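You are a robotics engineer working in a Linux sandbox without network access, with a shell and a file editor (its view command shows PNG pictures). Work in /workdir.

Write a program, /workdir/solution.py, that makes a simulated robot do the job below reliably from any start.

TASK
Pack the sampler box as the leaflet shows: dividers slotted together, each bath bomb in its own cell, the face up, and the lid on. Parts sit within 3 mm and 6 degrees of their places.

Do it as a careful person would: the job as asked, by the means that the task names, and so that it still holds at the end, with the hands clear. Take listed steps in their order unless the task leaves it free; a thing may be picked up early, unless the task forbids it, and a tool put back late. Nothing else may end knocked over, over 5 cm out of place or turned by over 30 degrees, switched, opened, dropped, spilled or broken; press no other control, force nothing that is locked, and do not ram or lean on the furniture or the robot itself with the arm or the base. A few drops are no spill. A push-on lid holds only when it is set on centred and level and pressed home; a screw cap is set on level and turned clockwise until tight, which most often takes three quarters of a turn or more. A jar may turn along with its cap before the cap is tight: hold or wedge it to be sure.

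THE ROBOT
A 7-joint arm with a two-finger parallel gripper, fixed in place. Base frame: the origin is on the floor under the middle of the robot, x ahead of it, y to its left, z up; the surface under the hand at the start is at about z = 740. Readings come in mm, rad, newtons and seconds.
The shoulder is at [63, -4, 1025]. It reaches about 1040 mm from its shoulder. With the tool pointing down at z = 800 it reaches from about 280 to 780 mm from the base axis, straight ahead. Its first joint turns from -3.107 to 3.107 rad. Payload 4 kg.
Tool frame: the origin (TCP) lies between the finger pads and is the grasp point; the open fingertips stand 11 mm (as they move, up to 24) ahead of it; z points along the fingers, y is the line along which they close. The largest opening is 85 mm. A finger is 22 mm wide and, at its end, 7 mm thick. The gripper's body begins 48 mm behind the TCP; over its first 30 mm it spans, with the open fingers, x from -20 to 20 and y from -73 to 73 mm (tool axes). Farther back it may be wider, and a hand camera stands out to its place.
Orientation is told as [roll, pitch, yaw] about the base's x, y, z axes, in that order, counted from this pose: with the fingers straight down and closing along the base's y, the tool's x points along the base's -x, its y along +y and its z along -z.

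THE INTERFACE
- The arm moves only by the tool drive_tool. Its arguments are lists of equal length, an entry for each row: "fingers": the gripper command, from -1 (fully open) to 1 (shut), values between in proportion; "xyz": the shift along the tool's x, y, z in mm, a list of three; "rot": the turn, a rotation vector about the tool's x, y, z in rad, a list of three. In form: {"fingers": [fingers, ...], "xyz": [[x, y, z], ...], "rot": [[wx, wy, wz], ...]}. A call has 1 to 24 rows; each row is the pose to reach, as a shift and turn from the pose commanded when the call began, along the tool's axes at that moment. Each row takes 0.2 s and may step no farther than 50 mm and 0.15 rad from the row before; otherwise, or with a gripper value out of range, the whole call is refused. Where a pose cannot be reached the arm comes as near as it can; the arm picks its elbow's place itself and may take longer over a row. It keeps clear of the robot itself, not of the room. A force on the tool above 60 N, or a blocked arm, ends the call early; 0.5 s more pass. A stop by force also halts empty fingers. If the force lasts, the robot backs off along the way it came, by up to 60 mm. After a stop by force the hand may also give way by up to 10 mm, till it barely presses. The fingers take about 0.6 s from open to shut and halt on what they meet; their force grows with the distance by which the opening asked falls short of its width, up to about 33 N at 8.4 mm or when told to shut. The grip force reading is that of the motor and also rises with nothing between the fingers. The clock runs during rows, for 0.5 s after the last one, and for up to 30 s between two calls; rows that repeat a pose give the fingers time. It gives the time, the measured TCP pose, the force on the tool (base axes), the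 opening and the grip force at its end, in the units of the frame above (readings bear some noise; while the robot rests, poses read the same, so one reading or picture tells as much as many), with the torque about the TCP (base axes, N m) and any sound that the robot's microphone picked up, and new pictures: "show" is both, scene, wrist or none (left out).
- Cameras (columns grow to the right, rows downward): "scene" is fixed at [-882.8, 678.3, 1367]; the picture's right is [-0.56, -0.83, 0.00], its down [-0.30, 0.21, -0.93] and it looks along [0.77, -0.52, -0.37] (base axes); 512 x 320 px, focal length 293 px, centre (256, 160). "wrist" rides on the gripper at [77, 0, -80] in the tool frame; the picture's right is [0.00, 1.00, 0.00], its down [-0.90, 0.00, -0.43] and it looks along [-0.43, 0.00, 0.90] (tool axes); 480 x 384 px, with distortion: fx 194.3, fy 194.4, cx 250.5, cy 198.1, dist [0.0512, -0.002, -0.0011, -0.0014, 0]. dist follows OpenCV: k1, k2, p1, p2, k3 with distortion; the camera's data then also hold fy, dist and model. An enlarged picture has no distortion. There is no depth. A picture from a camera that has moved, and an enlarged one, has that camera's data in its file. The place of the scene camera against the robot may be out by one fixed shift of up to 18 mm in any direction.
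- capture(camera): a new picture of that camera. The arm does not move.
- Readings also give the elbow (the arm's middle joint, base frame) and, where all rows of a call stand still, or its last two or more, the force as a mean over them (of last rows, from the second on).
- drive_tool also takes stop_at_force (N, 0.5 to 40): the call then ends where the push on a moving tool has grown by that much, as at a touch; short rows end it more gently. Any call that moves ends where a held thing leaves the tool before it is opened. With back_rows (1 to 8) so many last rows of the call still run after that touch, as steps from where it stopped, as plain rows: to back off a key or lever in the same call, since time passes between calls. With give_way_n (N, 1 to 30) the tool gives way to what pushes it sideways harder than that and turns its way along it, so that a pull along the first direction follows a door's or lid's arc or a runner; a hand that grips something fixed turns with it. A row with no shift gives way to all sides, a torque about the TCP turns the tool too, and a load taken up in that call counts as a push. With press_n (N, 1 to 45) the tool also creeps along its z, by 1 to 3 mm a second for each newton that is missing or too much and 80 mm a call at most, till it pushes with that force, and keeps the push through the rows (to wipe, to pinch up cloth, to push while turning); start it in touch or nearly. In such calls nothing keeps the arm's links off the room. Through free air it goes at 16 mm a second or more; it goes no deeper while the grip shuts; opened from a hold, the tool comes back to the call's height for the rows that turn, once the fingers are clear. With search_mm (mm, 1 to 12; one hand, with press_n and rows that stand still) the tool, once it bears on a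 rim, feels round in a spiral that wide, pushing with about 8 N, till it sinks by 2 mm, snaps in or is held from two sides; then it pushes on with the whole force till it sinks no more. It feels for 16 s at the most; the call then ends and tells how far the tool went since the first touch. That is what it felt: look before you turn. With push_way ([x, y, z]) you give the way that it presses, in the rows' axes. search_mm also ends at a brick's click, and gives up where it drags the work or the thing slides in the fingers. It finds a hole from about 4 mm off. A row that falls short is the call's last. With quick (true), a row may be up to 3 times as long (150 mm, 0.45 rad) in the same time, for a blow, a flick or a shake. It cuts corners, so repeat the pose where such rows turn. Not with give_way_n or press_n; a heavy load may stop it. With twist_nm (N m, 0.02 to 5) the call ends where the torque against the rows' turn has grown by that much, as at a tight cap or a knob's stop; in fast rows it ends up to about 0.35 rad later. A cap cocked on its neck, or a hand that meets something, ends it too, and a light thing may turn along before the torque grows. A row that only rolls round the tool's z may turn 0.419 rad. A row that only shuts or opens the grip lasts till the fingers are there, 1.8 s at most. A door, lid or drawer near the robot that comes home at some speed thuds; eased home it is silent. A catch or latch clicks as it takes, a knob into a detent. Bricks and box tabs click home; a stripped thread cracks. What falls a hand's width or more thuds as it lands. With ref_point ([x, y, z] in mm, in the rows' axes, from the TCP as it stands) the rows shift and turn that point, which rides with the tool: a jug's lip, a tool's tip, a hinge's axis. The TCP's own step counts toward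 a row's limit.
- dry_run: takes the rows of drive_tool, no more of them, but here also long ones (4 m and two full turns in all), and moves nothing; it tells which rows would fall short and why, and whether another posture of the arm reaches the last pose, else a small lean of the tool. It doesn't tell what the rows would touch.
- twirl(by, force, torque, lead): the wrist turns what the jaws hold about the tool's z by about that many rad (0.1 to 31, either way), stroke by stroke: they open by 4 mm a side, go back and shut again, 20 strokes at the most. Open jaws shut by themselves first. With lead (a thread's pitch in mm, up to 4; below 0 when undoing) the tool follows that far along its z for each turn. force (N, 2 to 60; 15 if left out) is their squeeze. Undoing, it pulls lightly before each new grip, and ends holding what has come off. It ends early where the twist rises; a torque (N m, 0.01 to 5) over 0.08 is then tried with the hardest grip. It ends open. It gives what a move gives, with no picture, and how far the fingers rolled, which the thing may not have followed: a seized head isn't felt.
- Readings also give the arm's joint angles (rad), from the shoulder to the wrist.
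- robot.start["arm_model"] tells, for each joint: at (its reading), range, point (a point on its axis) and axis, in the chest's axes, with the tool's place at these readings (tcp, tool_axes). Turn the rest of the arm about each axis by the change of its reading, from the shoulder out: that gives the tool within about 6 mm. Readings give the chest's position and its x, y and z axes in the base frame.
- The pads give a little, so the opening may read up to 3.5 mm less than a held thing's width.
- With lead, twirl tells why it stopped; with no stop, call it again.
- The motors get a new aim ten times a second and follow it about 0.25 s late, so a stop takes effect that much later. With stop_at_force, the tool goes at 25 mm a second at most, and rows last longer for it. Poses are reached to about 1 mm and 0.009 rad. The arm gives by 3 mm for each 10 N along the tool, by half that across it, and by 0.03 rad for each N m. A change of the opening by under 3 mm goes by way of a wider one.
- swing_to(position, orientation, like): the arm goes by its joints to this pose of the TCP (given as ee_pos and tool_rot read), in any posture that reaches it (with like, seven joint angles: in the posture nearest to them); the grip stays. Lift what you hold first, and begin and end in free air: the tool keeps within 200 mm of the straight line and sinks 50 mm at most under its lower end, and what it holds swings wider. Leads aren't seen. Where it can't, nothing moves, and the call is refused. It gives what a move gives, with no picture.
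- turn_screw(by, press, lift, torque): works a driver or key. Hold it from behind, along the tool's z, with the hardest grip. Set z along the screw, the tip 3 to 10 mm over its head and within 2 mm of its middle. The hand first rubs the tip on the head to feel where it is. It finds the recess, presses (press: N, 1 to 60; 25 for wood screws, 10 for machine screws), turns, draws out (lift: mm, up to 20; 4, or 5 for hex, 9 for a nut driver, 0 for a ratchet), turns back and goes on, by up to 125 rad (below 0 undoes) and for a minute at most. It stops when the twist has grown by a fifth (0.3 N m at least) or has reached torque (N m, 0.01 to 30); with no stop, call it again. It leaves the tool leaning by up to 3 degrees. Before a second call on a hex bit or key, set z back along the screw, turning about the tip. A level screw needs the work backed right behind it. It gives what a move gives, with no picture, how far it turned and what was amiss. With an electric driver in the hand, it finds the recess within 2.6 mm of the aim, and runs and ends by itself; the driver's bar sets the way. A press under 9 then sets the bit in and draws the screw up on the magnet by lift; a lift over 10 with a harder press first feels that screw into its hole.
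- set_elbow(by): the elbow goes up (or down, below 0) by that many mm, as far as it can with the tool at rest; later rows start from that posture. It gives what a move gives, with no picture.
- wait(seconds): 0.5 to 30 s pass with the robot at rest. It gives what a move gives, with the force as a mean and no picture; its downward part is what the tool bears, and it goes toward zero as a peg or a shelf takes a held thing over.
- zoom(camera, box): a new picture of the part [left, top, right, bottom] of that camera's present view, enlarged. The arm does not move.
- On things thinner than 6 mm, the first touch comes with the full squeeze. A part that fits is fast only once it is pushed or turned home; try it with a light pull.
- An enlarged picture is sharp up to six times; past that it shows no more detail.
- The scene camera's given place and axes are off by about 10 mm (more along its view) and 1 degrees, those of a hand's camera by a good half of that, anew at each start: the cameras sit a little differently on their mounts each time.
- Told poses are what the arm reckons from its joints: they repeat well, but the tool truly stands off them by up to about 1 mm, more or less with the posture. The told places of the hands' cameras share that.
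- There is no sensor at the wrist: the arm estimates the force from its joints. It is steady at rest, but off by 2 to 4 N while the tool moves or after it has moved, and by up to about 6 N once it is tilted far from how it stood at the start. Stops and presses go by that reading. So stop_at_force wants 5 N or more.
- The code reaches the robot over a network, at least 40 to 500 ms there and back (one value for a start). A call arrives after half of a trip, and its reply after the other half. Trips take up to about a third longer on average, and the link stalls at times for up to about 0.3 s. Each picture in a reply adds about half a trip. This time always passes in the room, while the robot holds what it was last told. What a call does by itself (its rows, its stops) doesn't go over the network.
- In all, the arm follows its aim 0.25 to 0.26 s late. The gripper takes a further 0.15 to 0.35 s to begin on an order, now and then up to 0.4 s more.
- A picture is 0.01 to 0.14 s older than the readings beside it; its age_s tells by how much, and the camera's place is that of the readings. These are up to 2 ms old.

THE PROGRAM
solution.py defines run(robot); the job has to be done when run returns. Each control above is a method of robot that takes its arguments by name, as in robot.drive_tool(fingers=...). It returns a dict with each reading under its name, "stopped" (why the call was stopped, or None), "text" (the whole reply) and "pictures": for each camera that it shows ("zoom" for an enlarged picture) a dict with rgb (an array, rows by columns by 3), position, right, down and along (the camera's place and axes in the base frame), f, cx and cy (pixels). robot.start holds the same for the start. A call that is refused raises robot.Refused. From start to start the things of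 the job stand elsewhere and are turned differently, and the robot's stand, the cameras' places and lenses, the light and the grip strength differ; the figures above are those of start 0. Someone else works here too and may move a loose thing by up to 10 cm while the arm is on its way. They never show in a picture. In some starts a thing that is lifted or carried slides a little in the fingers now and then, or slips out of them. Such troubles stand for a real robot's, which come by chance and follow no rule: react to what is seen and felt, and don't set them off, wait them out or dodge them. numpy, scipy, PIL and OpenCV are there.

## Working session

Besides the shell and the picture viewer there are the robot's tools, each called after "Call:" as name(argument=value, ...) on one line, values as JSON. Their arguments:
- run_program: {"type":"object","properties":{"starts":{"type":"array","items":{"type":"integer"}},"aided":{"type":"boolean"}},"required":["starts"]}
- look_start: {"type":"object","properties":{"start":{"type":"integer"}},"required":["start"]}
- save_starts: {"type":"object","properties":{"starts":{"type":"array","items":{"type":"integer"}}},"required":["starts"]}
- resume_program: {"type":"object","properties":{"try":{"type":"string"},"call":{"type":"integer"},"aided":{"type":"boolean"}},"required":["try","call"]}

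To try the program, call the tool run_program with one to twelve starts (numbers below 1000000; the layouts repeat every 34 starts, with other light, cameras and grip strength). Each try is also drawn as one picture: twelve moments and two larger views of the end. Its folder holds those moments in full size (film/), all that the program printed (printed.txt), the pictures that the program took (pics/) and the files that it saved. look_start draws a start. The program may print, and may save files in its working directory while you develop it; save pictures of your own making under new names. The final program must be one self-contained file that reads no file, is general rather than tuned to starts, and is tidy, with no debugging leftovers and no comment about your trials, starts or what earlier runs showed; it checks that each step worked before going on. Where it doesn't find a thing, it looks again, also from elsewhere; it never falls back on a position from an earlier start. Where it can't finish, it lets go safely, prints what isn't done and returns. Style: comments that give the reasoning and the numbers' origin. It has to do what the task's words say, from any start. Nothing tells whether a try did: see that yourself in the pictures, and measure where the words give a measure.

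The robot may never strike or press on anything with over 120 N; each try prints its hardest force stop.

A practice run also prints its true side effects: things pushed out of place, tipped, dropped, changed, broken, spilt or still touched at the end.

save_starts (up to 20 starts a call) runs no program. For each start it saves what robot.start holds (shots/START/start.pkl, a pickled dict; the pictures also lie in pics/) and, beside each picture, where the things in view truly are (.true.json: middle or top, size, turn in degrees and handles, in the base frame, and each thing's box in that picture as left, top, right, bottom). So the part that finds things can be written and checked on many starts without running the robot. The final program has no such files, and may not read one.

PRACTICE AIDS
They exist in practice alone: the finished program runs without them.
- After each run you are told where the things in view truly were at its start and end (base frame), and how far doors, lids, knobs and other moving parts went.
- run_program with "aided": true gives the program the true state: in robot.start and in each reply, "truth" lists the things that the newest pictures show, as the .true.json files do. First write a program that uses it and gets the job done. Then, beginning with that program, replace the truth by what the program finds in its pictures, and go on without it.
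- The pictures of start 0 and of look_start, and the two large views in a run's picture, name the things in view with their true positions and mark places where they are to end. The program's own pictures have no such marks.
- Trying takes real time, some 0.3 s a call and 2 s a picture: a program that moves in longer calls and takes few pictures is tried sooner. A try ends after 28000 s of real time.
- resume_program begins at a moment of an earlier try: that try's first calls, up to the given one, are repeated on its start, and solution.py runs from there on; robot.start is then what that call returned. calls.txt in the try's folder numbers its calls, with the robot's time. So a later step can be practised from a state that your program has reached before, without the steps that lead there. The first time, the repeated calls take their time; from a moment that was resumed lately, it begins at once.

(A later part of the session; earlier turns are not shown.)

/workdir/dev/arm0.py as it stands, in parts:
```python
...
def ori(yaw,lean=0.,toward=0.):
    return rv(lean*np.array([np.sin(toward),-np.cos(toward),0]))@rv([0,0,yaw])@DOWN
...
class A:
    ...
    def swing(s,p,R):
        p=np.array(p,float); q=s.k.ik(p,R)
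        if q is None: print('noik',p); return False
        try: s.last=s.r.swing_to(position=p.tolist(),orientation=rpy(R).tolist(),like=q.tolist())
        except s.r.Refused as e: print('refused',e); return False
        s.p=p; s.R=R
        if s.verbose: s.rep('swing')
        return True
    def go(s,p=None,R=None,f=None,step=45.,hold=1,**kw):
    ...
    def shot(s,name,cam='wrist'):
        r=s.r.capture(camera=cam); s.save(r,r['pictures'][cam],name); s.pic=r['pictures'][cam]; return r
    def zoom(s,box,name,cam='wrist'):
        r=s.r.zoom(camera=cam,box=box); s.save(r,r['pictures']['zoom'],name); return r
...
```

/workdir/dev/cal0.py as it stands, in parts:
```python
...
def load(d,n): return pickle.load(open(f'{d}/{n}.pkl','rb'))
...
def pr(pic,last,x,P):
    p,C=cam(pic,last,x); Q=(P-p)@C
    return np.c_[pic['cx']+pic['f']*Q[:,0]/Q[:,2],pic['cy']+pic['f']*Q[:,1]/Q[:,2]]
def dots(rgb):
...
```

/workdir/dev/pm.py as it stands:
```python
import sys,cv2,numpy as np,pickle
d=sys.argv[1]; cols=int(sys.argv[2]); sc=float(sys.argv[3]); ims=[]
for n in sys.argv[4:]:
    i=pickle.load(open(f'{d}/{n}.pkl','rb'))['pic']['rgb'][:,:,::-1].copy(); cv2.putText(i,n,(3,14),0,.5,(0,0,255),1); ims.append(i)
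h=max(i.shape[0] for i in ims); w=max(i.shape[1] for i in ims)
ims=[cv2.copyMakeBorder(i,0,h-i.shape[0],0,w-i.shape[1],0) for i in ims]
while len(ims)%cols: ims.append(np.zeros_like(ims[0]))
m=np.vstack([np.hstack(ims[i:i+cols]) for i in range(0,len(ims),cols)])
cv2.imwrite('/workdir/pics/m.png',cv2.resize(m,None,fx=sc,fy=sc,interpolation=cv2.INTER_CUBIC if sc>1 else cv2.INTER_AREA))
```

View /workdir/pics/m.png

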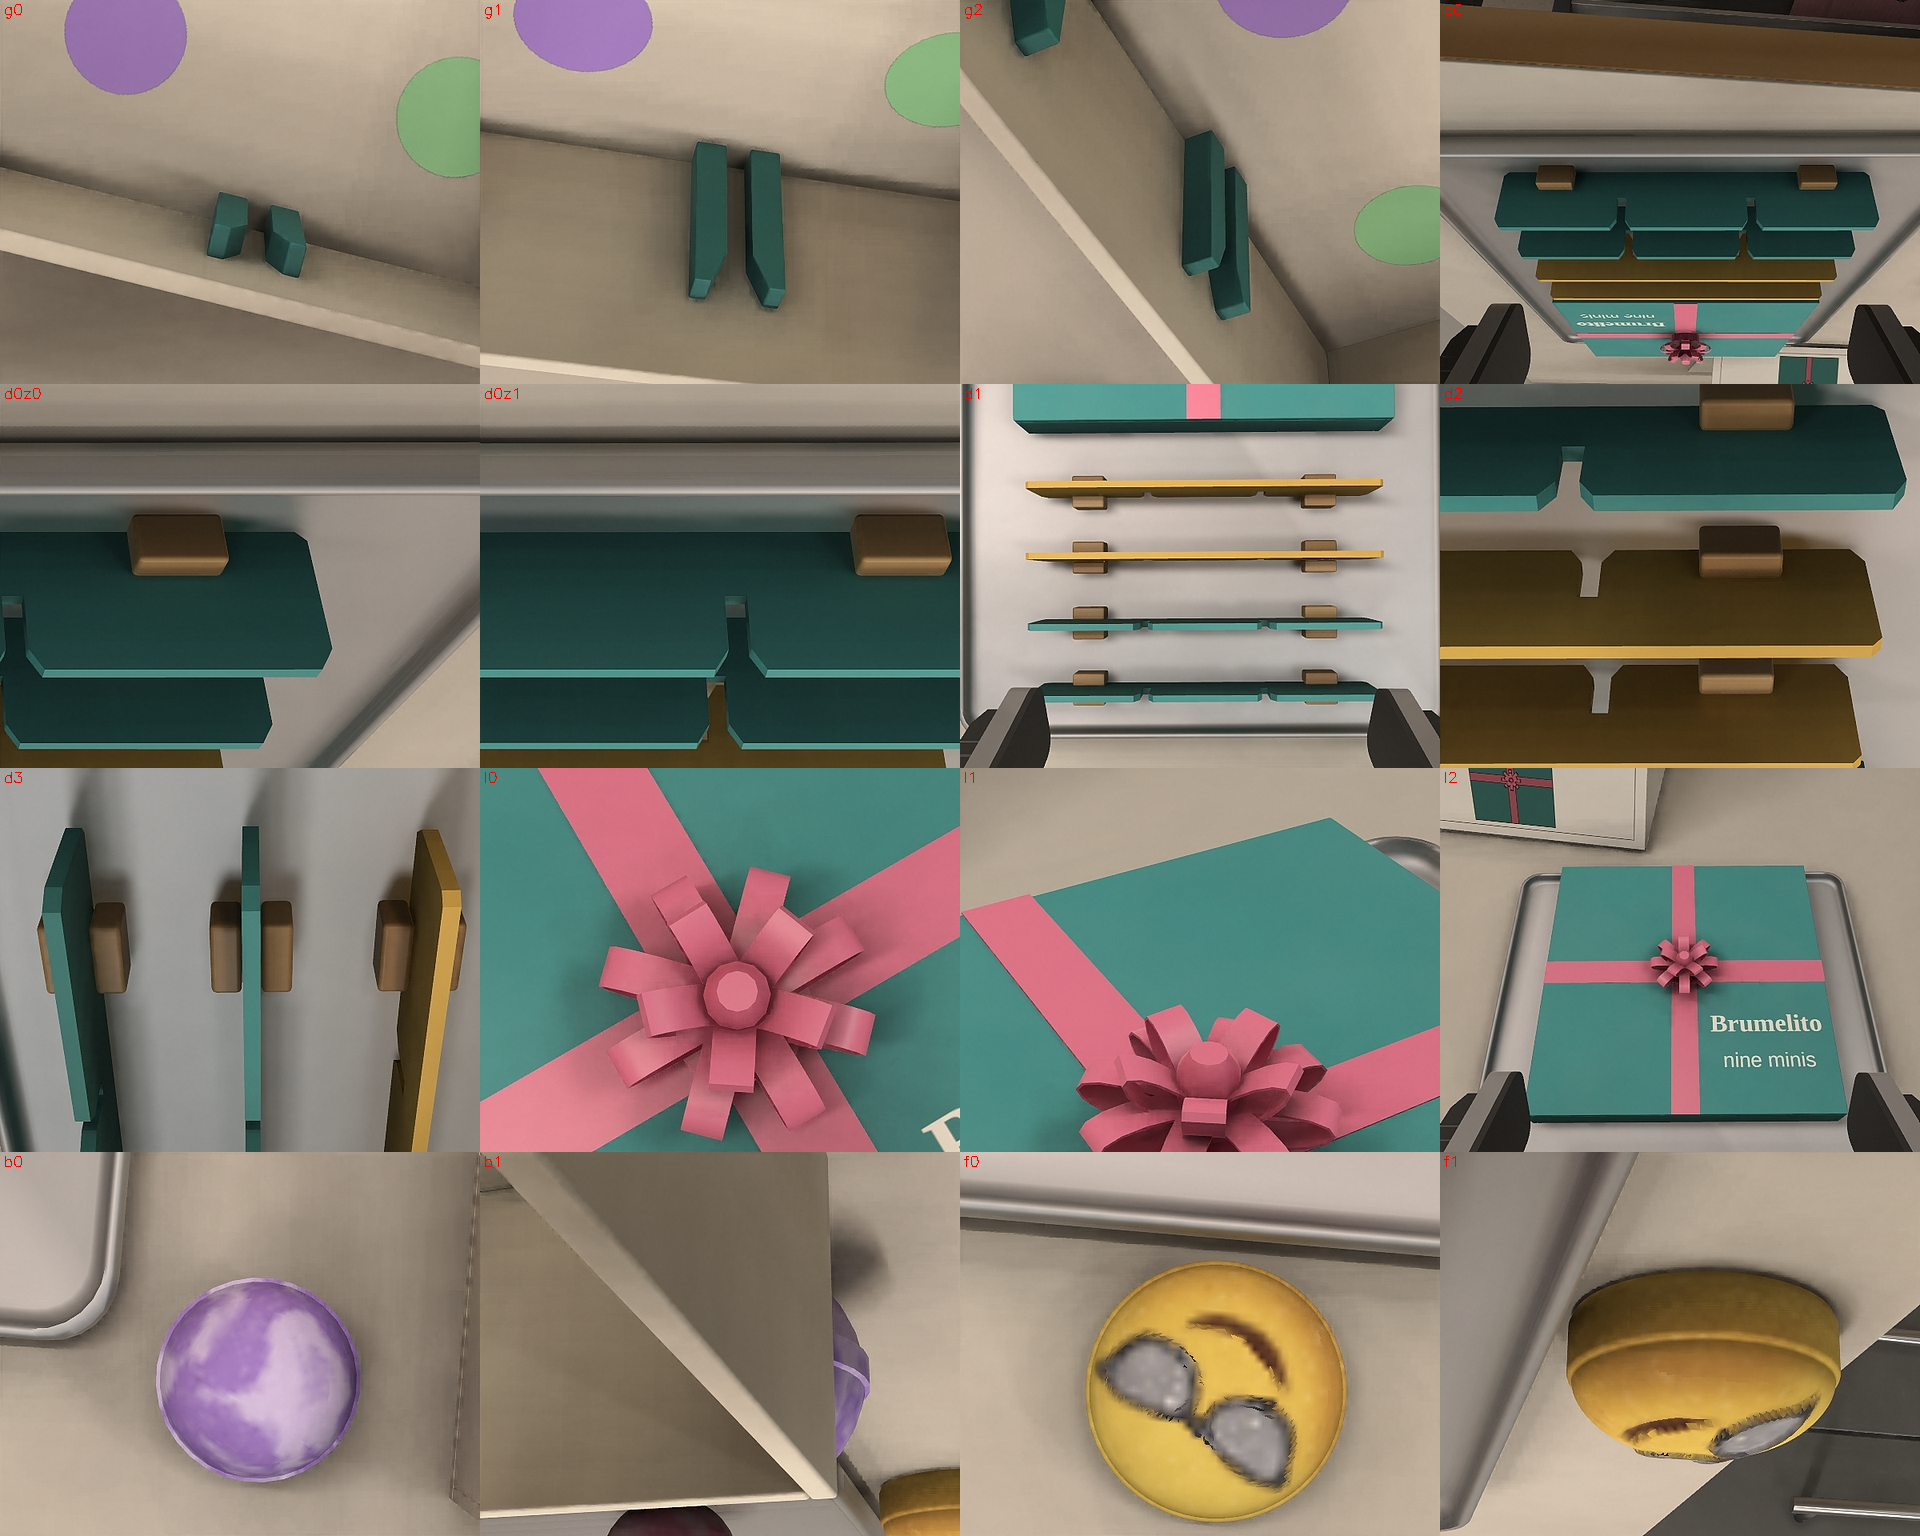

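```bash
cd /workdir; cat > dev/cal1.py <<'EOF'
import sys; sys.path.insert(0,'/workdir/dev')
from cal0 import *
d='runs/008_start5'
V=[load(d,f'c{i}') for i in range(6)]+[load('runs/007_start5',f'c{i}') for i in range(8)]
g=np.array([[i,j] for i in(-1,0,1) for j in(-1,0,1)],float)
def model(y): 
    c,s=np.cos(y[3]),np.sin(y[3]); return np.c_[y[0]+y[4]*(g[:,0]*c-g[:,1]*s),y[1]+y[4]*(g[:,0]*s+g[:,1]*c),np.full(9,y[2])]
y0=np.array([438,228,742,np.radians(46),56]); obs=[]
for v in V:
    D=dots(v['pic']['rgb']); u=pr(v['pic'],v['last'],np.zeros(6),model(y0))
    o=[(k,D[np.argmin(np.linalg.norm(D[:,:2]-u[k],axis=1))]) for k in range(9) if np.linalg.norm(D[:,:2]-u[k],axis=1).min()<30]
    o=[(k,q) for k,q in o if q[2]>.7*np.median([q[2] for k,q in o])]
    obs.append(o)
def res(z,off=0):
    r=[]
    for v,o in zip(V,obs):
        u=pr(v['pic'],v['last'],z[:6],model(z[6:11]))
        r+=[(u[k]-q[:2]-off)/v['pic']['f']*260 for k,q in o]
    return np.concatenate(r)
s=least_squares(res,np.r_[np.zeros(6),y0],args=(0,),x_scale=[1,1,1,.01,.01,.01,1,1,1,.01,1],loss='soft_l1',f_scale=.3)
X=s.x[:6]
if __name__=='__main__':
    print(s.x.round(4),np.degrees(s.x[9]),s.fun.std())
    i=0
    for o in obs:
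        r=s.fun[i:i+2*len(o)].reshape(-1,2); i+=2*len(o); print(len(o),r.mean(0).round(2),r.std(0).round(2))
    def rect(name,O,ex,ey,w,h,sc):
        v=load(d,name); xs=np.arange(-w/2,w/2,1/sc); ys=np.arange(h/2,-h/2,-1/sc)
        P=(np.array(O)+xs[None,:,None]*ex+ys[:,None,None]*ey).reshape(-1,3)
        uv=pr(v['pic'],0,X,P).reshape(len(ys),len(xs),2).astype(np.float32)
        im=cv2.remap(v['pic']['rgb'],uv[...,0],uv[...,1],cv2.INTER_CUBIC)[:,:,::-1]
        im=(255*(im/255.)**.6).astype(np.uint8).copy()
        for k in range(-int(w/2)//5*5,int(w/2),5):
            for j in range(-int(h/2)//5*5,int(h/2),5): cv2.circle(im,(int((k+w/2)*sc),int((h/2-j)*sc)),3 if k==0 and j==0 else 1,(0,0,255),-1)
        return im
    ya=s.x[9]; u=np.array([np.cos(ya),np.sin(ya),0]); v=np.array([-u[1],u[0],0]); z=np.array([0,0,1.])
    B=np.r_[s.x[6:8],740+s.x[8]-743.1]
    a=rect('g1',B+u*78+v*28+z*25,-v,z,50,50,9)
    b=rect('g0',B+u*80+v*28+z*34,-v,u,50,50,9)
    dd=np.array([np.cos(np.radians(-40)),np.sin(np.radians(-40)),0]); n=np.array([-dd[1],dd[0],0])
    c=rect('d0z0',np.array([614.4,-30,759.3])-n*1.5-dd*55,dd,z,80,50,9)
    e=rect('l0',np.array([755.4,141,780]),dd,n,60,60,9)
    f=rect('f1',np.array([179.4,366,751]),np.array([.5,.866,0]),z,60,60,9)
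    g2=rect('d1',np.array([614.4,-30,773.3])+n*50-dd*55,dd,n,80,60,9)
    top=np.hstack([a,b,c]); bot=np.hstack([e,f,g2]); top=cv2.copyMakeBorder(top,0,0,0,bot.shape[1]-top.shape[1],0)
    cv2.imwrite('pics/m.png',np.vstack([top,bot]))
EOF
python3 dev/cal1.py
```

```text
[-1.682400e+00 -4.793700e+00 -6.852700e+00  6.800000e-03 -3.300000e-03
 -8.700000e-03  4.384729e+02  2.291067e+02  7.443816e+02  8.033000e-01
  5.662580e+01] 46.025500451166046 0.12557001239443846
9 [ 0.13 -0.07] [0.02 0.02]
9 [ 0.   -0.16] [0.01 0.01]
9 [ 0.02 -0.  ] [0.03 0.03]
9 [ 0.12 -0.05] [0.08 0.09]
9 [0.16 0.09] [0.03 0.05]
9 [-0.19  0.03] [0.06 0.06]
9 [0.14 0.01] [0.04 0.06]
9 [-0.02 -0.08] [0.04 0.07]
9 [ 0.   -0.13] [0.03 0.04]
9 [0.03 0.01] [0.02 0.03]
9 [-0.23  0.14] [0.02 0.03]
9 [-0.12  0.17] [0.06 0.05]
9 [ 0.06 -0.12] [0.03 0.05]
9 [-0.16  0.2 ] [0.06 0.07]
```

View /workdir/pics/m.png

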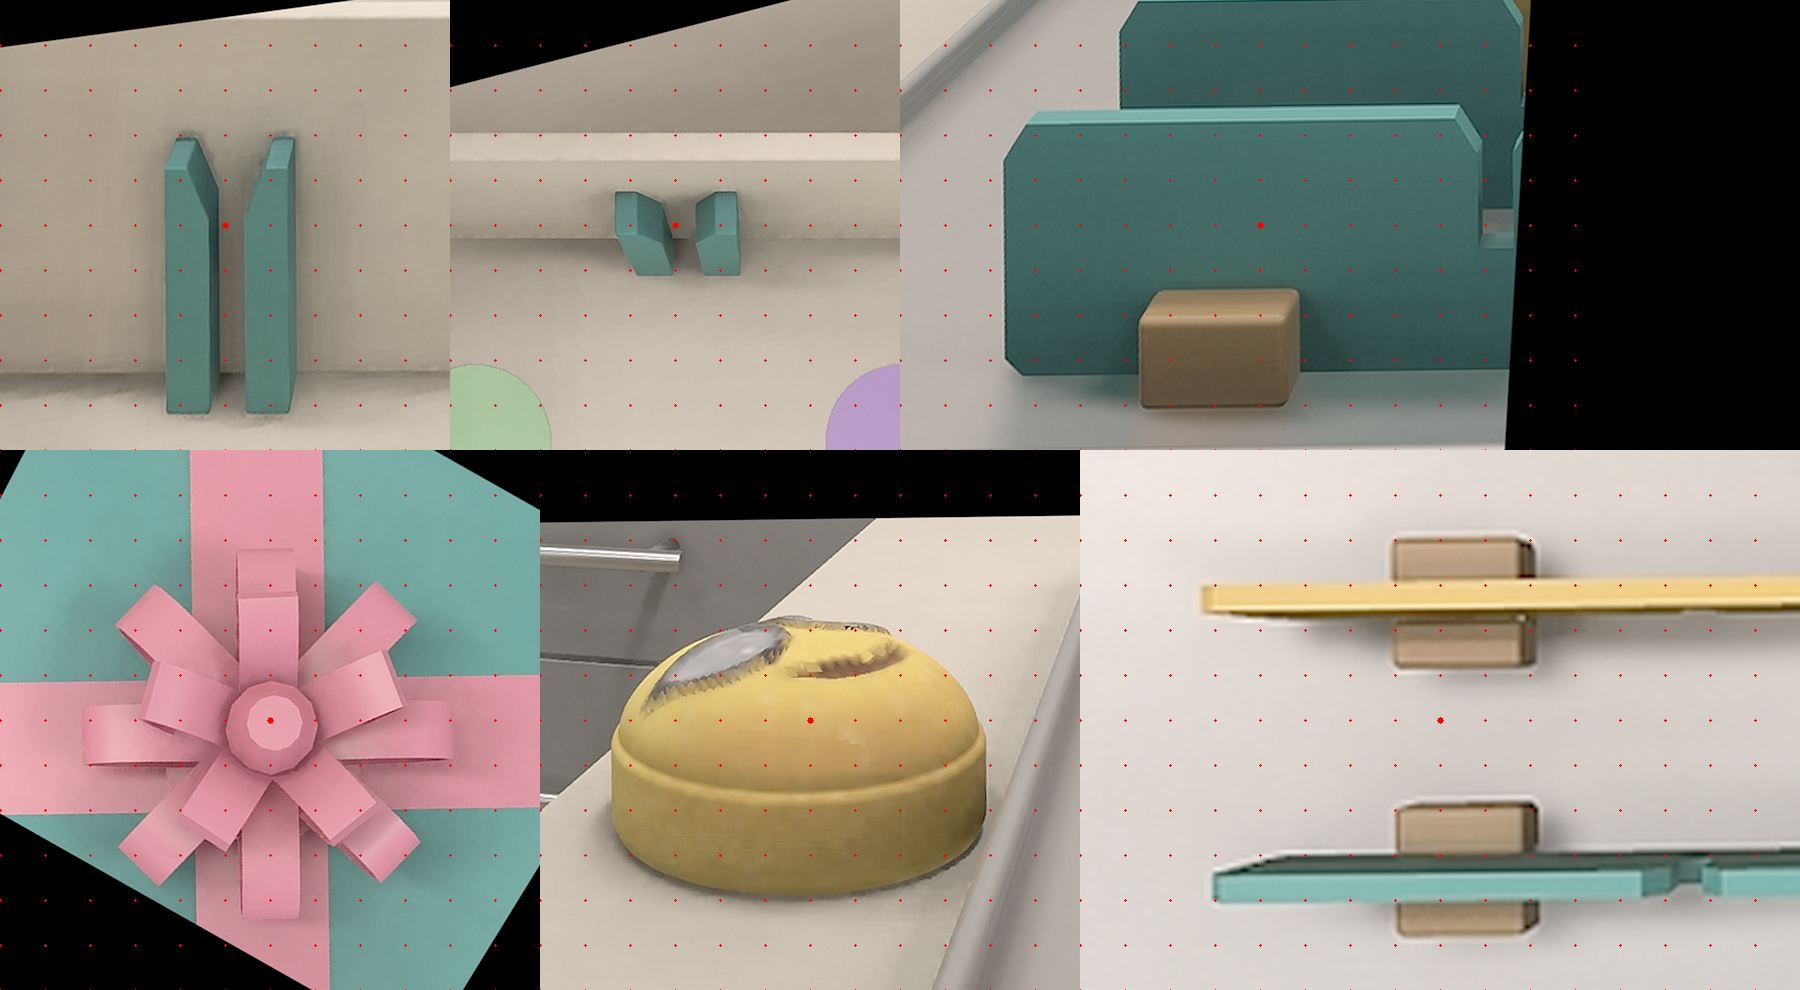

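```bash
cd /workdir; python3 dev/pm.py runs/008_start5 2 1.7 h0 h1; python3 -c "
import pickle
for n in ['h0','h1']:
    p=pickle.load(open('runs/008_start5/'+n+'.pkl','rb'))['pic']; print({k:v for k,v in p.items() if k!='rgb'},p['rgb'].shape)"; ls runs/008_start5/film | head -20
```

```text
{'position': array([-828.3,  506.7, 1966. ]), 'right': array([-0.5489, -0.8359,  0.    ]), 'down': array([-0.5562,  0.3652, -0.7465]), 'along': array([ 0.624 , -0.4097, -0.6653]), 'f': 1205.1, 'cx': 696.0, 'cy': 80.0, 'age_s': 0.035} (320, 512, 3)
{'position': array([-828.3,  506.7, 1966. ]), 'right': array([-0.5489, -0.8359,  0.    ]), 'down': array([-0.5562,  0.3652, -0.7465]), 'along': array([ 0.624 , -0.4097, -0.6653]), 'f': 1205.1, 'cx': 696.0, 'cy': 80.0, 'age_s': 0.036} (320, 512, 3)
00_0s.png
01_17s.png
02_33s.png
03_50s.png
04_70s.png
05_82s.png
06_108s.png
07_133s.png
08_154s.png
09_177s.png
10_198s.png
11_208s.png
```

View /workdir/pics/m.png

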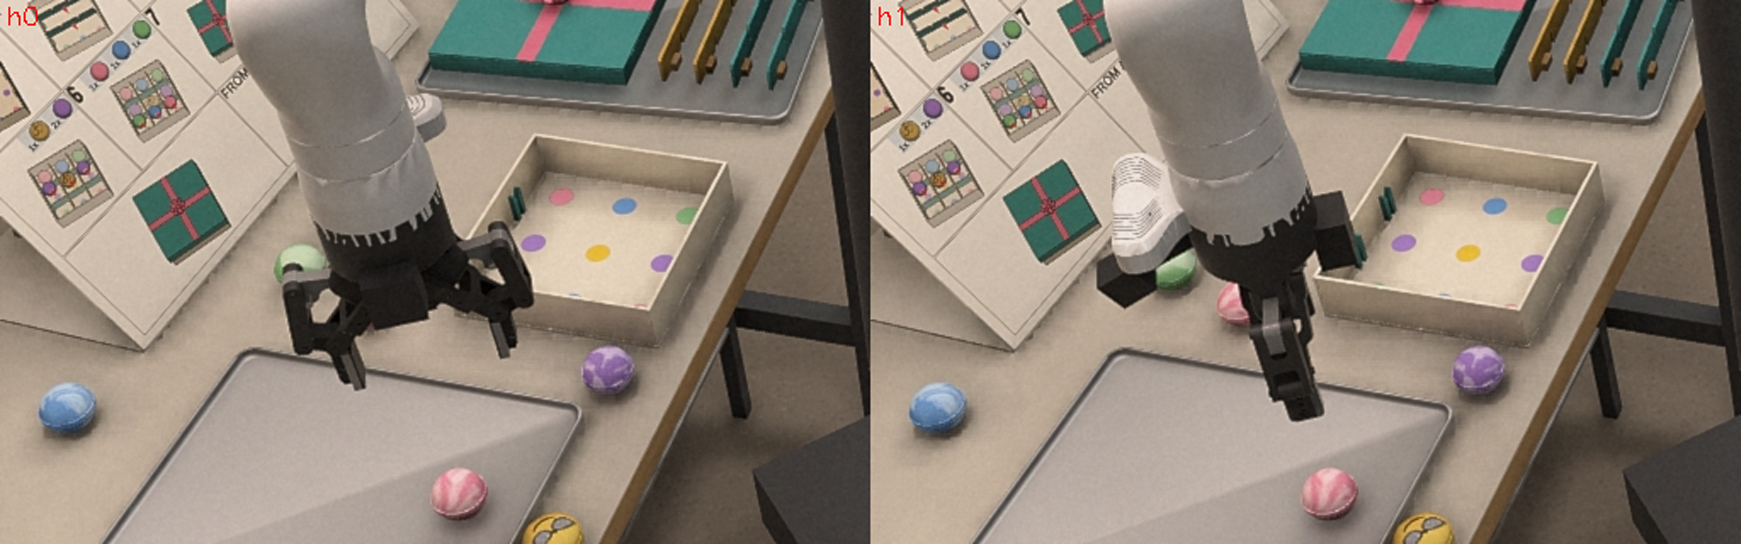

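View /workdir/runs/008_start5/film.png

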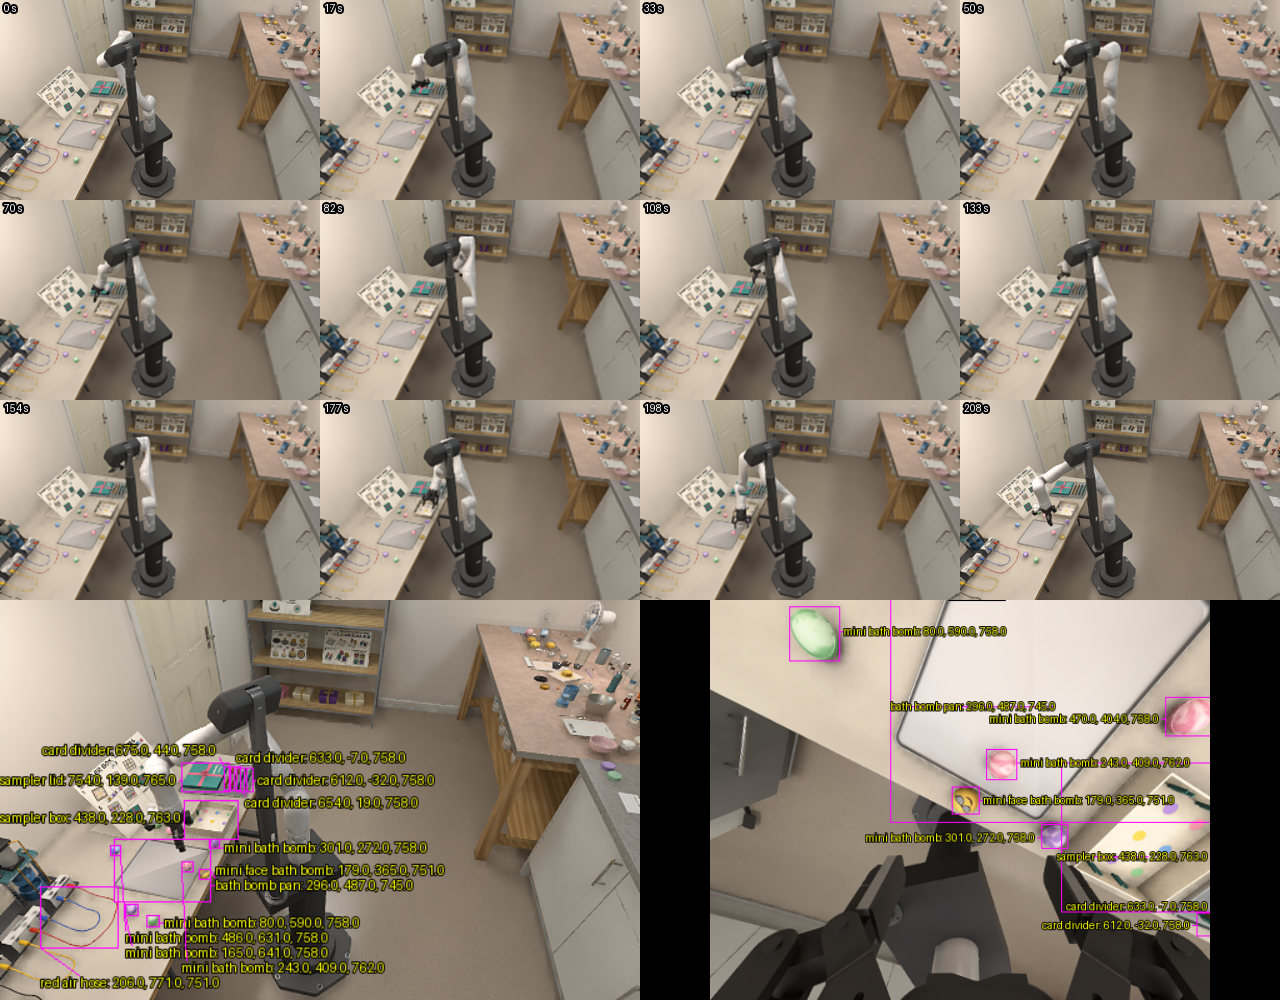

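```bash
cd /workdir; cat dev/arm0.py > solution.py; cat >> solution.py <<'EOF'
def brief(r): return {k:v for k,v in r.items() if k not in('text','truth','pictures','chest axes','chest position','elbow','joint angles','tool_rot',"joints allow a turn about the tool's z of",'clock','torque')}
def G(g): return 1-g/42.5
def run(robot):
    a=A(robot)
    a.go([a.p[0],a.p[1],1100])
    a.swing([330,500,900],ori(np.radians(230)))
    for g in [85,60,42,20,0]:
        a.go([330,500,780],f=G(g),hold=4)
        a.shot(f'fg{g}')
        r=a.go([330,500,745],stop_at_force=5,step=3); print(g,brief(r))
        r=robot.wait(seconds=.5); print('   ',r['ee_pos'],r.get('mean force'))
    a.go([330,500,900],f=G(16))
    off=np.array([.45,1.1,1.3])
    D=[[614,-31],[635,-6],[656,19],[677,45]]
    ya=np.radians(46); u=np.array([np.cos(ya),np.sin(ya),0]); v=np.array([-u[1],u[0],0]); B=np.array([438,228,0.])
    for i,d in enumerate(D):
        R=ori(np.radians(140)); p=np.r_[d,781]+off
        a.swing(p+[0,0,100],R); a.go(p+[0,0,35],f=G(16)); a.go(p,step=10,stop_at_force=10)
        r=a.go(f=1,hold=4); print('grip',brief(r))
        r=a.go(p+[0,0,70],step=15); print('lift',brief(r))
        a.shot(f'dh{i}')
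        if i in(0,2): a.zoom([150,0,350,160],f'dhz{i}')
        t=B+(v if i<2 else u)*28.3*(1 if i%2 else -1)+off+[0,0,780]
        R=ori(np.radians(226 if i<2 else 136))
        a.go(t+[0,0,70],R,hold=2); a.go(t+[0,0,50],hold=2); r=a.shot(f'da{i}')
        r=a.go(t-[0,0,3],step=4,stop_at_force=8); print('in',t,brief(r))
        r=a.go(f=G(16),hold=4); a.go(a.p+[0,0,90]); r=a.shot(f'di{i}'); print([(t['centre'],t['yaw'],t['tilt']) for t in r['truth'] if t['name'] in('card divider','sampler box')])
    for i,(b,cell,h) in enumerate([([301,272,758],(-1,0),45),([470,404,758],(1,1),47),([179,365,745],(0,0),31)]):
        p=np.array(b)+off+[0,0,18]; R=ori(np.radians(226))
        a.swing(p+[0,0,100],R); a.go(p+[0,0,40],f=G(56),hold=2); a.shot(f'bp{i}'); a.go(p,step=10,stop_at_force=10)
        r=a.go(f=G(32),hold=5); print('grip',brief(r))
        r=a.go(p+[0,0,70],step=15); print('lift',brief(r)); a.shot(f'bh{i}')
        t=B+(u*cell[0]+v*cell[1])*56.7+off+[0,0,743+h+18]
        a.go(t+[0,0,30],hold=1); r=a.go(t,step=5,stop_at_force=8); print('at',t,brief(r))
        r=a.go(f=G(48),hold=4); print('rel',brief(r)); a.go(a.p+[0,0,90]); r=a.shot(f'bi{i}'); print([(t['centre'],t.get('yaw'),t['tilt']) for t in r['truth'] if 'bomb' in t['name'] and np.linalg.norm(np.array(t['centre'])-B-[0,0,760])<100])
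    p=np.array([755,140,766+3+21.])+off; R=ori(np.radians(230))
    a.swing(p+[0,0,80],R); a.go(p+[0,0,40],f=G(60),hold=2); a.shot('lp'); a.go(p,step=10,stop_at_force=10)
    r=a.go(f=1,hold=5); print('grip',brief(r)); a.shot('lg')
    r=a.go(p+[0,0,70],step=10); print('lift',brief(r)); a.shot('lh')
    t=B+off+[0,0,786+3+3+21]; a.go(t+[0,0,45],ori(np.radians(226)),step=25,hold=2); a.shot('la')
    r=a.go(t-[0,0,10],step=4,stop_at_force=10); print('on',t,brief(r))
    r=a.go(f=G(60),hold=4); a.go(a.p+[0,0,120]); r=a.shot('le'); print([t for t in r['truth'] if t['name'] in('sampler lid','sampler box')])
EOF
```

```text
(no output)
```

Call:
run_program(starts=[5], aided=true)

```text
start 5: the program ran to its end; ended at 215 s after 127 calls; force stops 0; side effects: none; picture: runs/009_start5/film.png
truly, at the start (base frame, mm): sampler box middle [438.0, 228.0, 763.0], turned 46.0 degrees; card divider middle [614.0, -31.0, 758.0], turned -40.0 degrees; card divider middle [635.0, -6.0, 758.0], turned -40.0 degrees; card divider middle [656.0, 19.0, 758.0], turned -40.0 degrees; card divider middle [677.0, 45.0, 758.0], turned -40.0 degrees; mini bath bomb middle [470.0, 404.0, 758.0], turned 98.0 degrees; mini bath bomb middle [486.0, 631.0, 758.0], turned -14.0 degrees; mini bath bomb middle [541.0, 440.0, 758.0], turned 144.0 degrees; mini bath bomb middle [301.0, 272.0, 758.0], turned 143.0 degrees; mini face bath bomb middle [179.0, 365.0, 751.0], turned -13.0 degrees; mini bath bomb middle [165.0, 641.0, 758.0], turned 24.0 degrees; mini bath bomb middle [80.0, 590.0, 758.0], turned -113.0 degrees; mini bath bomb middle [591.0, 395.0, 758.0], turned 52.0 degrees; mini bath bomb middle [243.0, 409.0, 762.0], turned 144.0 degrees; sampler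 lid middle [755.0, 140.0, 765.0], turned -40.0 degrees; divider pan middle [707.0, 82.0, 747.0], turned -40.0 degrees
truly, at the end (base frame, mm): sampler box middle [439.0, 229.0, 763.0], turned 46.0 degrees; card divider middle [419.0, 209.0, 758.0], turned -44.0 degrees; card divider middle [458.0, 250.0, 758.0], turned -44.0 degrees; mini bath bomb middle [486.0, 631.0, 758.0], turned -14.0 degrees; mini bath bomb middle [541.0, 440.0, 758.0], turned 144.0 degrees; mini bath bomb middle [165.0, 641.0, 758.0], turned 24.0 degrees; mini bath bomb middle [80.0, 590.0, 758.0], turned -113.0 degrees; mini bath bomb middle [591.0, 395.0, 758.0], turned 52.0 degrees; mini bath bomb middle [243.0, 409.0, 762.0], turned 144.0 degrees; sampler lid middle [439.0, 229.0, 789.0], turned -44.0 degrees; bath bomb pan middle [296.0, 487.0, 745.0], turned -45.0 degrees; divider pan middle [708.0, 83.0, 747.0], turned -40.0 degrees; sampler leaflet middle [741.0, 477.0, 873.0], turned -48.0 degrees
, 'mean force': [-2.1, -4.33, -0.39], 'finger_gap': 38.7, 'grip_force': 22.3}
lift {'stopped': None, 'ee_pos': [470.0, 405.2, 847.5], 'force': [-1.0, 0.6, 0.3], 'finger_gap': 38.7, 'grip_force': 21.7}
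at [437.05056293 309.27369628 809.3       ] {'stopped': None, 'ee_pos': [436.5, 309.3, 809.5], 'force': [-1.4, -1.0, -0.4], 'finger_gap': 38.7, 'grip_force': 21.3}
rel {'stopped': None, 'ee_pos': [436.6, 309.3, 809.5], 'force': [-1.6, -1.4, 0.1], 'mean force': [-1.42, -1.29, -0.06], 'finger_gap': 47.7, 'grip_force': 0.1}
[([433.0, 312.0, 762.0], 96.0, 0), ([403.0, 185.0, 762.0], 145.0, 0)]
grip {'stopped': None, 'ee_pos': [179.5, 365.7, 764.6], 'force': [-2.4, -1.0, 1.2], 'mean force': [-2.44, -0.67, 0.99], 'finger_gap': 41.3, 'grip_force': 30.8}
lift {'stopped': None, 'ee_pos': [179.5, 366.1, 834.4], 'force': [-2.7, -0.8, 0.6], 'finger_gap': 41.3, 'grip_force': 30.7}
at [438.45 229.1  793.3 ] {'stopped': None, 'ee_pos': [438.4, 229.3, 793.4], 'force': [-2.3, -1.4, -0.6], 'finger_gap': 41.3, 'grip_force': 30.9}
rel {'stopped': None, 'ee_pos': [438.4, 229.3, 793.6], 'force': [-2.6, -1.3, -0.5], 'mean force': [-2.66, -1.39, -0.51], 'finger_gap': 48.0, 'grip_force': 0.1}
[([432.0, 312.0, 762.0], 96.0, 0), ([402.0, 185.0, 762.0], 145.0, 0), ([438.0, 228.0, 755.0], -8.0, 0)]
grip {'stopped': None, 'ee_pos': [755.4, 141.0, 791.4], 'force': [-4.4, -1.2, 2.5], 'mean force': [-2.14, -2.12, 2.34], 'finger_gap': 41.9, 'grip_force': 36.5}
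lift {'stopped': None, 'ee_pos': [754.8, 140.9, 861.0], 'force': [-2.0, -2.5, 1.0], 'finger_gap': 41.9, 'grip_force': 37.1}
STOP stopped in row 14: the force on the tool changed by as much as was asked; the commanded pose now lies on the row's line, as far along as the tool got [438.8, 229.2, 815.4] [-4.0, -2.9, 3.1]
on [438.45 229.1  814.3 ] {'stopped': "stopped in row 14: the force on the tool changed by as much as was asked; the commanded pose now lies on the row's line, as far along as the tool got", 'ee_pos': [438.8, 229.2, 815.4], 'force': [-4.0, -2.9, 3.1], 'finger_gap': 41.9, 'grip_force': 36.5, 'stopped in row 14': "the force on the tool changed by as much as was asked; the commanded pose now lies on the row's line, as far along as the tool got"}
[{'name': 'sampler box', 'centre': [439.0, 229.0, 763.0], 'size': [174.0, 174.0, 46.0], 'yaw': 46.0, 'tilt': 0, 'foot_top_z': [740.0, 786.0]}, {'name': 'sampler lid', 'centre': [439.0, 229.0, 789.0], 'size': [182.0, 182.0, 43.0], 'yaw': -44.0, 'tilt': 0, 'foot_top_z': [768.0, 811.0]}]
```

```bash
cd /workdir; cut -c1-260 runs/009_start5/printed.txt | head -42; python3 dev/pm.py runs/009_start5 4 1 fg0 dh0 da0 dh2 da2 di3 bh0 bh2 bi2 lg la le || rm pics/m.png
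```

```text
STOP stopped in row 10: the force on the tool changed by as much as was asked; the commanded pose now lies on the row's line, as far along as the tool got [329.4, 499.5, 754.7] [-2.6, -3.0, 2.6]
85 {'stopped': "stopped in row 10: the force on the tool changed by as much as was asked; the commanded pose now lies on the row's line, as far along as the tool got", 'ee_pos': [329.4, 499.5, 754.7], 'force': [-2.6, -3.0, 2.6], 'finger_gap': 85.1, 'grip_force
    [329.6, 499.5, 754.7] [-2.39, -2.93, 2.77]
STOP stopped in row 8: the force on the tool changed by as much as was asked; the commanded pose now lies on the row's line, as far along as the tool got [330.1, 500.8, 762.6] [-3.5, -2.1, 2.6]
60 {'stopped': "stopped in row 8: the force on the tool changed by as much as was asked; the commanded pose now lies on the row's line, as far along as the tool got", 'ee_pos': [330.1, 500.8, 762.6], 'force': [-3.5, -2.1, 2.6], 'finger_gap': 60.5, 'grip_force'
    [330.2, 501.0, 762.6] [-3.23, -1.66, 2.1]
STOP stopped in row 7: the force on the tool changed by as much as was asked; the commanded pose now lies on the row's line, as far along as the tool got [330.6, 499.6, 766.1] [-1.6, -0.9, 1.8]
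42 {'stopped': "stopped in row 7: the force on the tool changed by as much as was asked; the commanded pose now lies on the row's line, as far along as the tool got", 'ee_pos': [330.6, 499.6, 766.1], 'force': [-1.6, -0.9, 1.8], 'finger_gap': 42.2, 'grip_force'
    [330.8, 499.7, 766.1] [-1.62, -0.91, 0.87]
STOP stopped in row 6: the force on the tool changed by as much as was asked; the commanded pose now lies on the row's line, as far along as the tool got [329.4, 500.1, 767.9] [-2.5, -1.5, 2.1]
20 {'stopped': "stopped in row 6: the force on the tool changed by as much as was asked; the commanded pose now lies on the row's line, as far along as the tool got", 'ee_pos': [329.4, 500.1, 767.9], 'force': [-2.5, -1.5, 2.1], 'finger_gap': 20.5, 'grip_force'
    [329.5, 500.3, 767.9] [-2.06, -1.36, 1.69]
STOP stopped in row 7: the force on the tool changed by as much as was asked; the commanded pose now lies on the row's line, as far along as the tool got [330.3, 499.6, 767.8] [-2.5, -3.1, 0.6]
0 {'stopped': "stopped in row 7: the force on the tool changed by as much as was asked; the commanded pose now lies on the row's line, as far along as the tool got", 'ee_pos': [330.3, 499.6, 767.8], 'force': [-2.5, -3.1, 0.6], 'finger_gap': 0.0, 'grip_force': 
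    [330.3, 499.7, 767.8] [-2.11, -3.21, -0.03]
grip {'stopped': None, 'ee_pos': [613.9, -29.8, 781.9], 'force': [-2.5, -2.6, 1.6], 'mean force': [-2.48, -2.53, 1.35], 'finger_gap': 2.9, 'grip_force': 31.5}
lift {'stopped': None, 'ee_pos': [614.4, -30.2, 852.9], 'force': [-3.9, -3.1, -1.6], 'finger_gap': 2.9, 'grip_force': 31.5}
STOP stopped in row 15: the force on the tool changed by as much as was asked; the commanded pose now lies on the row's line, as far along as the tool got [459.4, 209.5, 782.2] [-2.8, -1.7, -0.1]
in [458.80731635 209.44116812 781.3       ] {'stopped': "stopped in row 15: the force on the tool changed by as much as was asked; the commanded pose now lies on the row's line, as far along as the tool got", 'ee_pos': [459.4, 209.5, 782.2], 'force': [-2.8, -1
[([438.0, 229.0, 763.0], 46.0, 0), ([460.0, 210.0, 758.0], 46.0, 0), ([635.0, -5.0, 758.0], -40.0, 0), ([656.0, 20.0, 758.0], -40.0, 0), ([677.0, 46.0, 758.0], -40.0, 0)]
grip {'stopped': None, 'ee_pos': [635.2, -5.0, 782.2], 'force': [-2.6, -0.1, 2.4], 'mean force': [-2.51, -0.17, 2.06], 'finger_gap': 2.9, 'grip_force': 31.7}
lift {'stopped': None, 'ee_pos': [635.8, -4.7, 852.8], 'force': [-1.6, -0.4, 0.2], 'finger_gap': 2.9, 'grip_force': 32.2}
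STOP stopped in row 15: the force on the tool changed by as much as was asked; the commanded pose now lies on the row's line, as far along as the tool got [417.9, 248.4, 782.4] [-2.0, -3.3, 0.0]
in [418.09268365 248.75883188 781.3       ] {'stopped': "stopped in row 15: the force on the tool changed by as much as was asked; the commanded pose now lies on the row's line, as far along as the tool got", 'ee_pos': [417.9, 248.4, 782.4], 'force': [-2.0, -3
[([439.0, 229.0, 763.0], 46.0, 0), ([460.0, 209.0, 758.0], 46.0, 0), ([418.0, 248.0, 758.0], 46.0, 0), ([656.0, 20.0, 758.0], -40.0, 0), ([677.0, 46.0, 758.0], -40.0, 0)]
grip {'stopped': None, 'ee_pos': [656.7, 20.0, 782.0], 'force': [-1.8, -0.9, 1.5], 'mean force': [-1.71, -1.04, 1.69], 'finger_gap': 2.9, 'grip_force': 31.8}
lift {'stopped': None, 'ee_pos': [656.5, 20.1, 852.4], 'force': [-0.5, -1.8, -0.6], 'finger_gap': 2.9, 'grip_force': 31.7}
STOP stopped in row 15: the force on the tool changed by as much as was asked; the commanded pose now lies on the row's line, as far along as the tool got [419.3, 208.8, 781.9] [-1.6, -2.3, 0.2]
in [418.79116812 208.74268365 781.3       ] {'stopped': "stopped in row 15: the force on the tool changed by as much as was asked; the commanded pose now lies on the row's line, as far along as the tool got", 'ee_pos': [419.3, 208.8, 781.9], 'force': [-1.6, -2
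[([439.0, 229.0, 763.0], 46.0, 0), ([460.0, 209.0, 758.0], 46.0, 0), ([419.0, 249.0, 758.0], 46.0, 0), ([419.0, 209.0, 758.0], -44.0, 0), ([677.0, 46.0, 758.0], -40.0, 0)]
grip {'stopped': None, 'ee_pos': [677.6, 45.8, 782.2], 'force': [-0.4, -2.1, 1.3], 'mean force': [-0.52, -1.91, 1.26], 'finger_gap': 2.9, 'grip_force': 31.7}
lift {'stopped': None, 'ee_pos': [677.5, 45.8, 851.9], 'force': [-0.7, -2.4, 1.0], 'finger_gap': 2.9, 'grip_force': 31.9}
STOP stopped in row 15: the force on the tool changed by as much as was asked; the commanded pose now lies on the row's line, as far along as the tool got [458.4, 249.8, 782.3] [-0.3, -0.9, 1.6]
in [458.10883188 249.45731635 781.3       ] {'stopped': "stopped in row 15: the force on the tool changed by as much as was asked; the commanded pose now lies on the row's line, as far along as the tool got", 'ee_pos': [458.4, 249.8, 782.3], 'force': [-0.3, -0
[([439.0, 229.0, 763.0], 46.0, 0), ([460.0, 209.0, 758.0], 46.0, 0), ([419.0, 249.0, 758.0], 46.0, 0), ([419.0, 209.0, 758.0], -44.0, 0), ([459.0, 250.0, 758.0], -44.0, 0)]
grip {'stopped': None, 'ee_pos': [301.3, 272.8, 777.1], 'force': [-3.1, -2.2, 1.4], 'mean force': [-2.91, -2.23, 1.48], 'finger_gap': 39.0, 'grip_force': 22.1}
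lift {'stopped': None, 'ee_pos': [301.5, 273.6, 847.4], 'force': [-3.9, -1.3, 0.9], 'finger_gap': 39.0, 'grip_force': 21.6}
at [399.06287039 188.31343332 807.3       ] {'stopped': None, 'ee_pos': [399.0, 187.9, 807.4], 'force': [-1.3, -1.1, 1.2], 'finger_gap': 39.0, 'grip_force': 21.9}
rel {'stopped': None, 'ee_pos': [399.1, 188.0, 807.5], 'force': [-1.8, -0.7, 1.3], 'mean force': [-1.95, -0.84, 1.37], 'finger_gap': 48.0, 'grip_force': 0.1}
[([403.0, 185.0, 762.0], 145.0, 0)]
grip {'stopped': None, 'ee_pos': [470.3, 405.0, 777.2], 'force': [-2.0, -4.1, -0.4], 'mean force': [-2.1, -4.33, -0.39], 'finger_gap': 38.7, 'grip_force': 22.3}
lift {'stopped': None, 'ee_pos': [470.0, 405.2, 847.5], 'force': [-1.0, 0.6, 0.3], 'finger_gap': 38.7, 'grip_force': 21.7}
```

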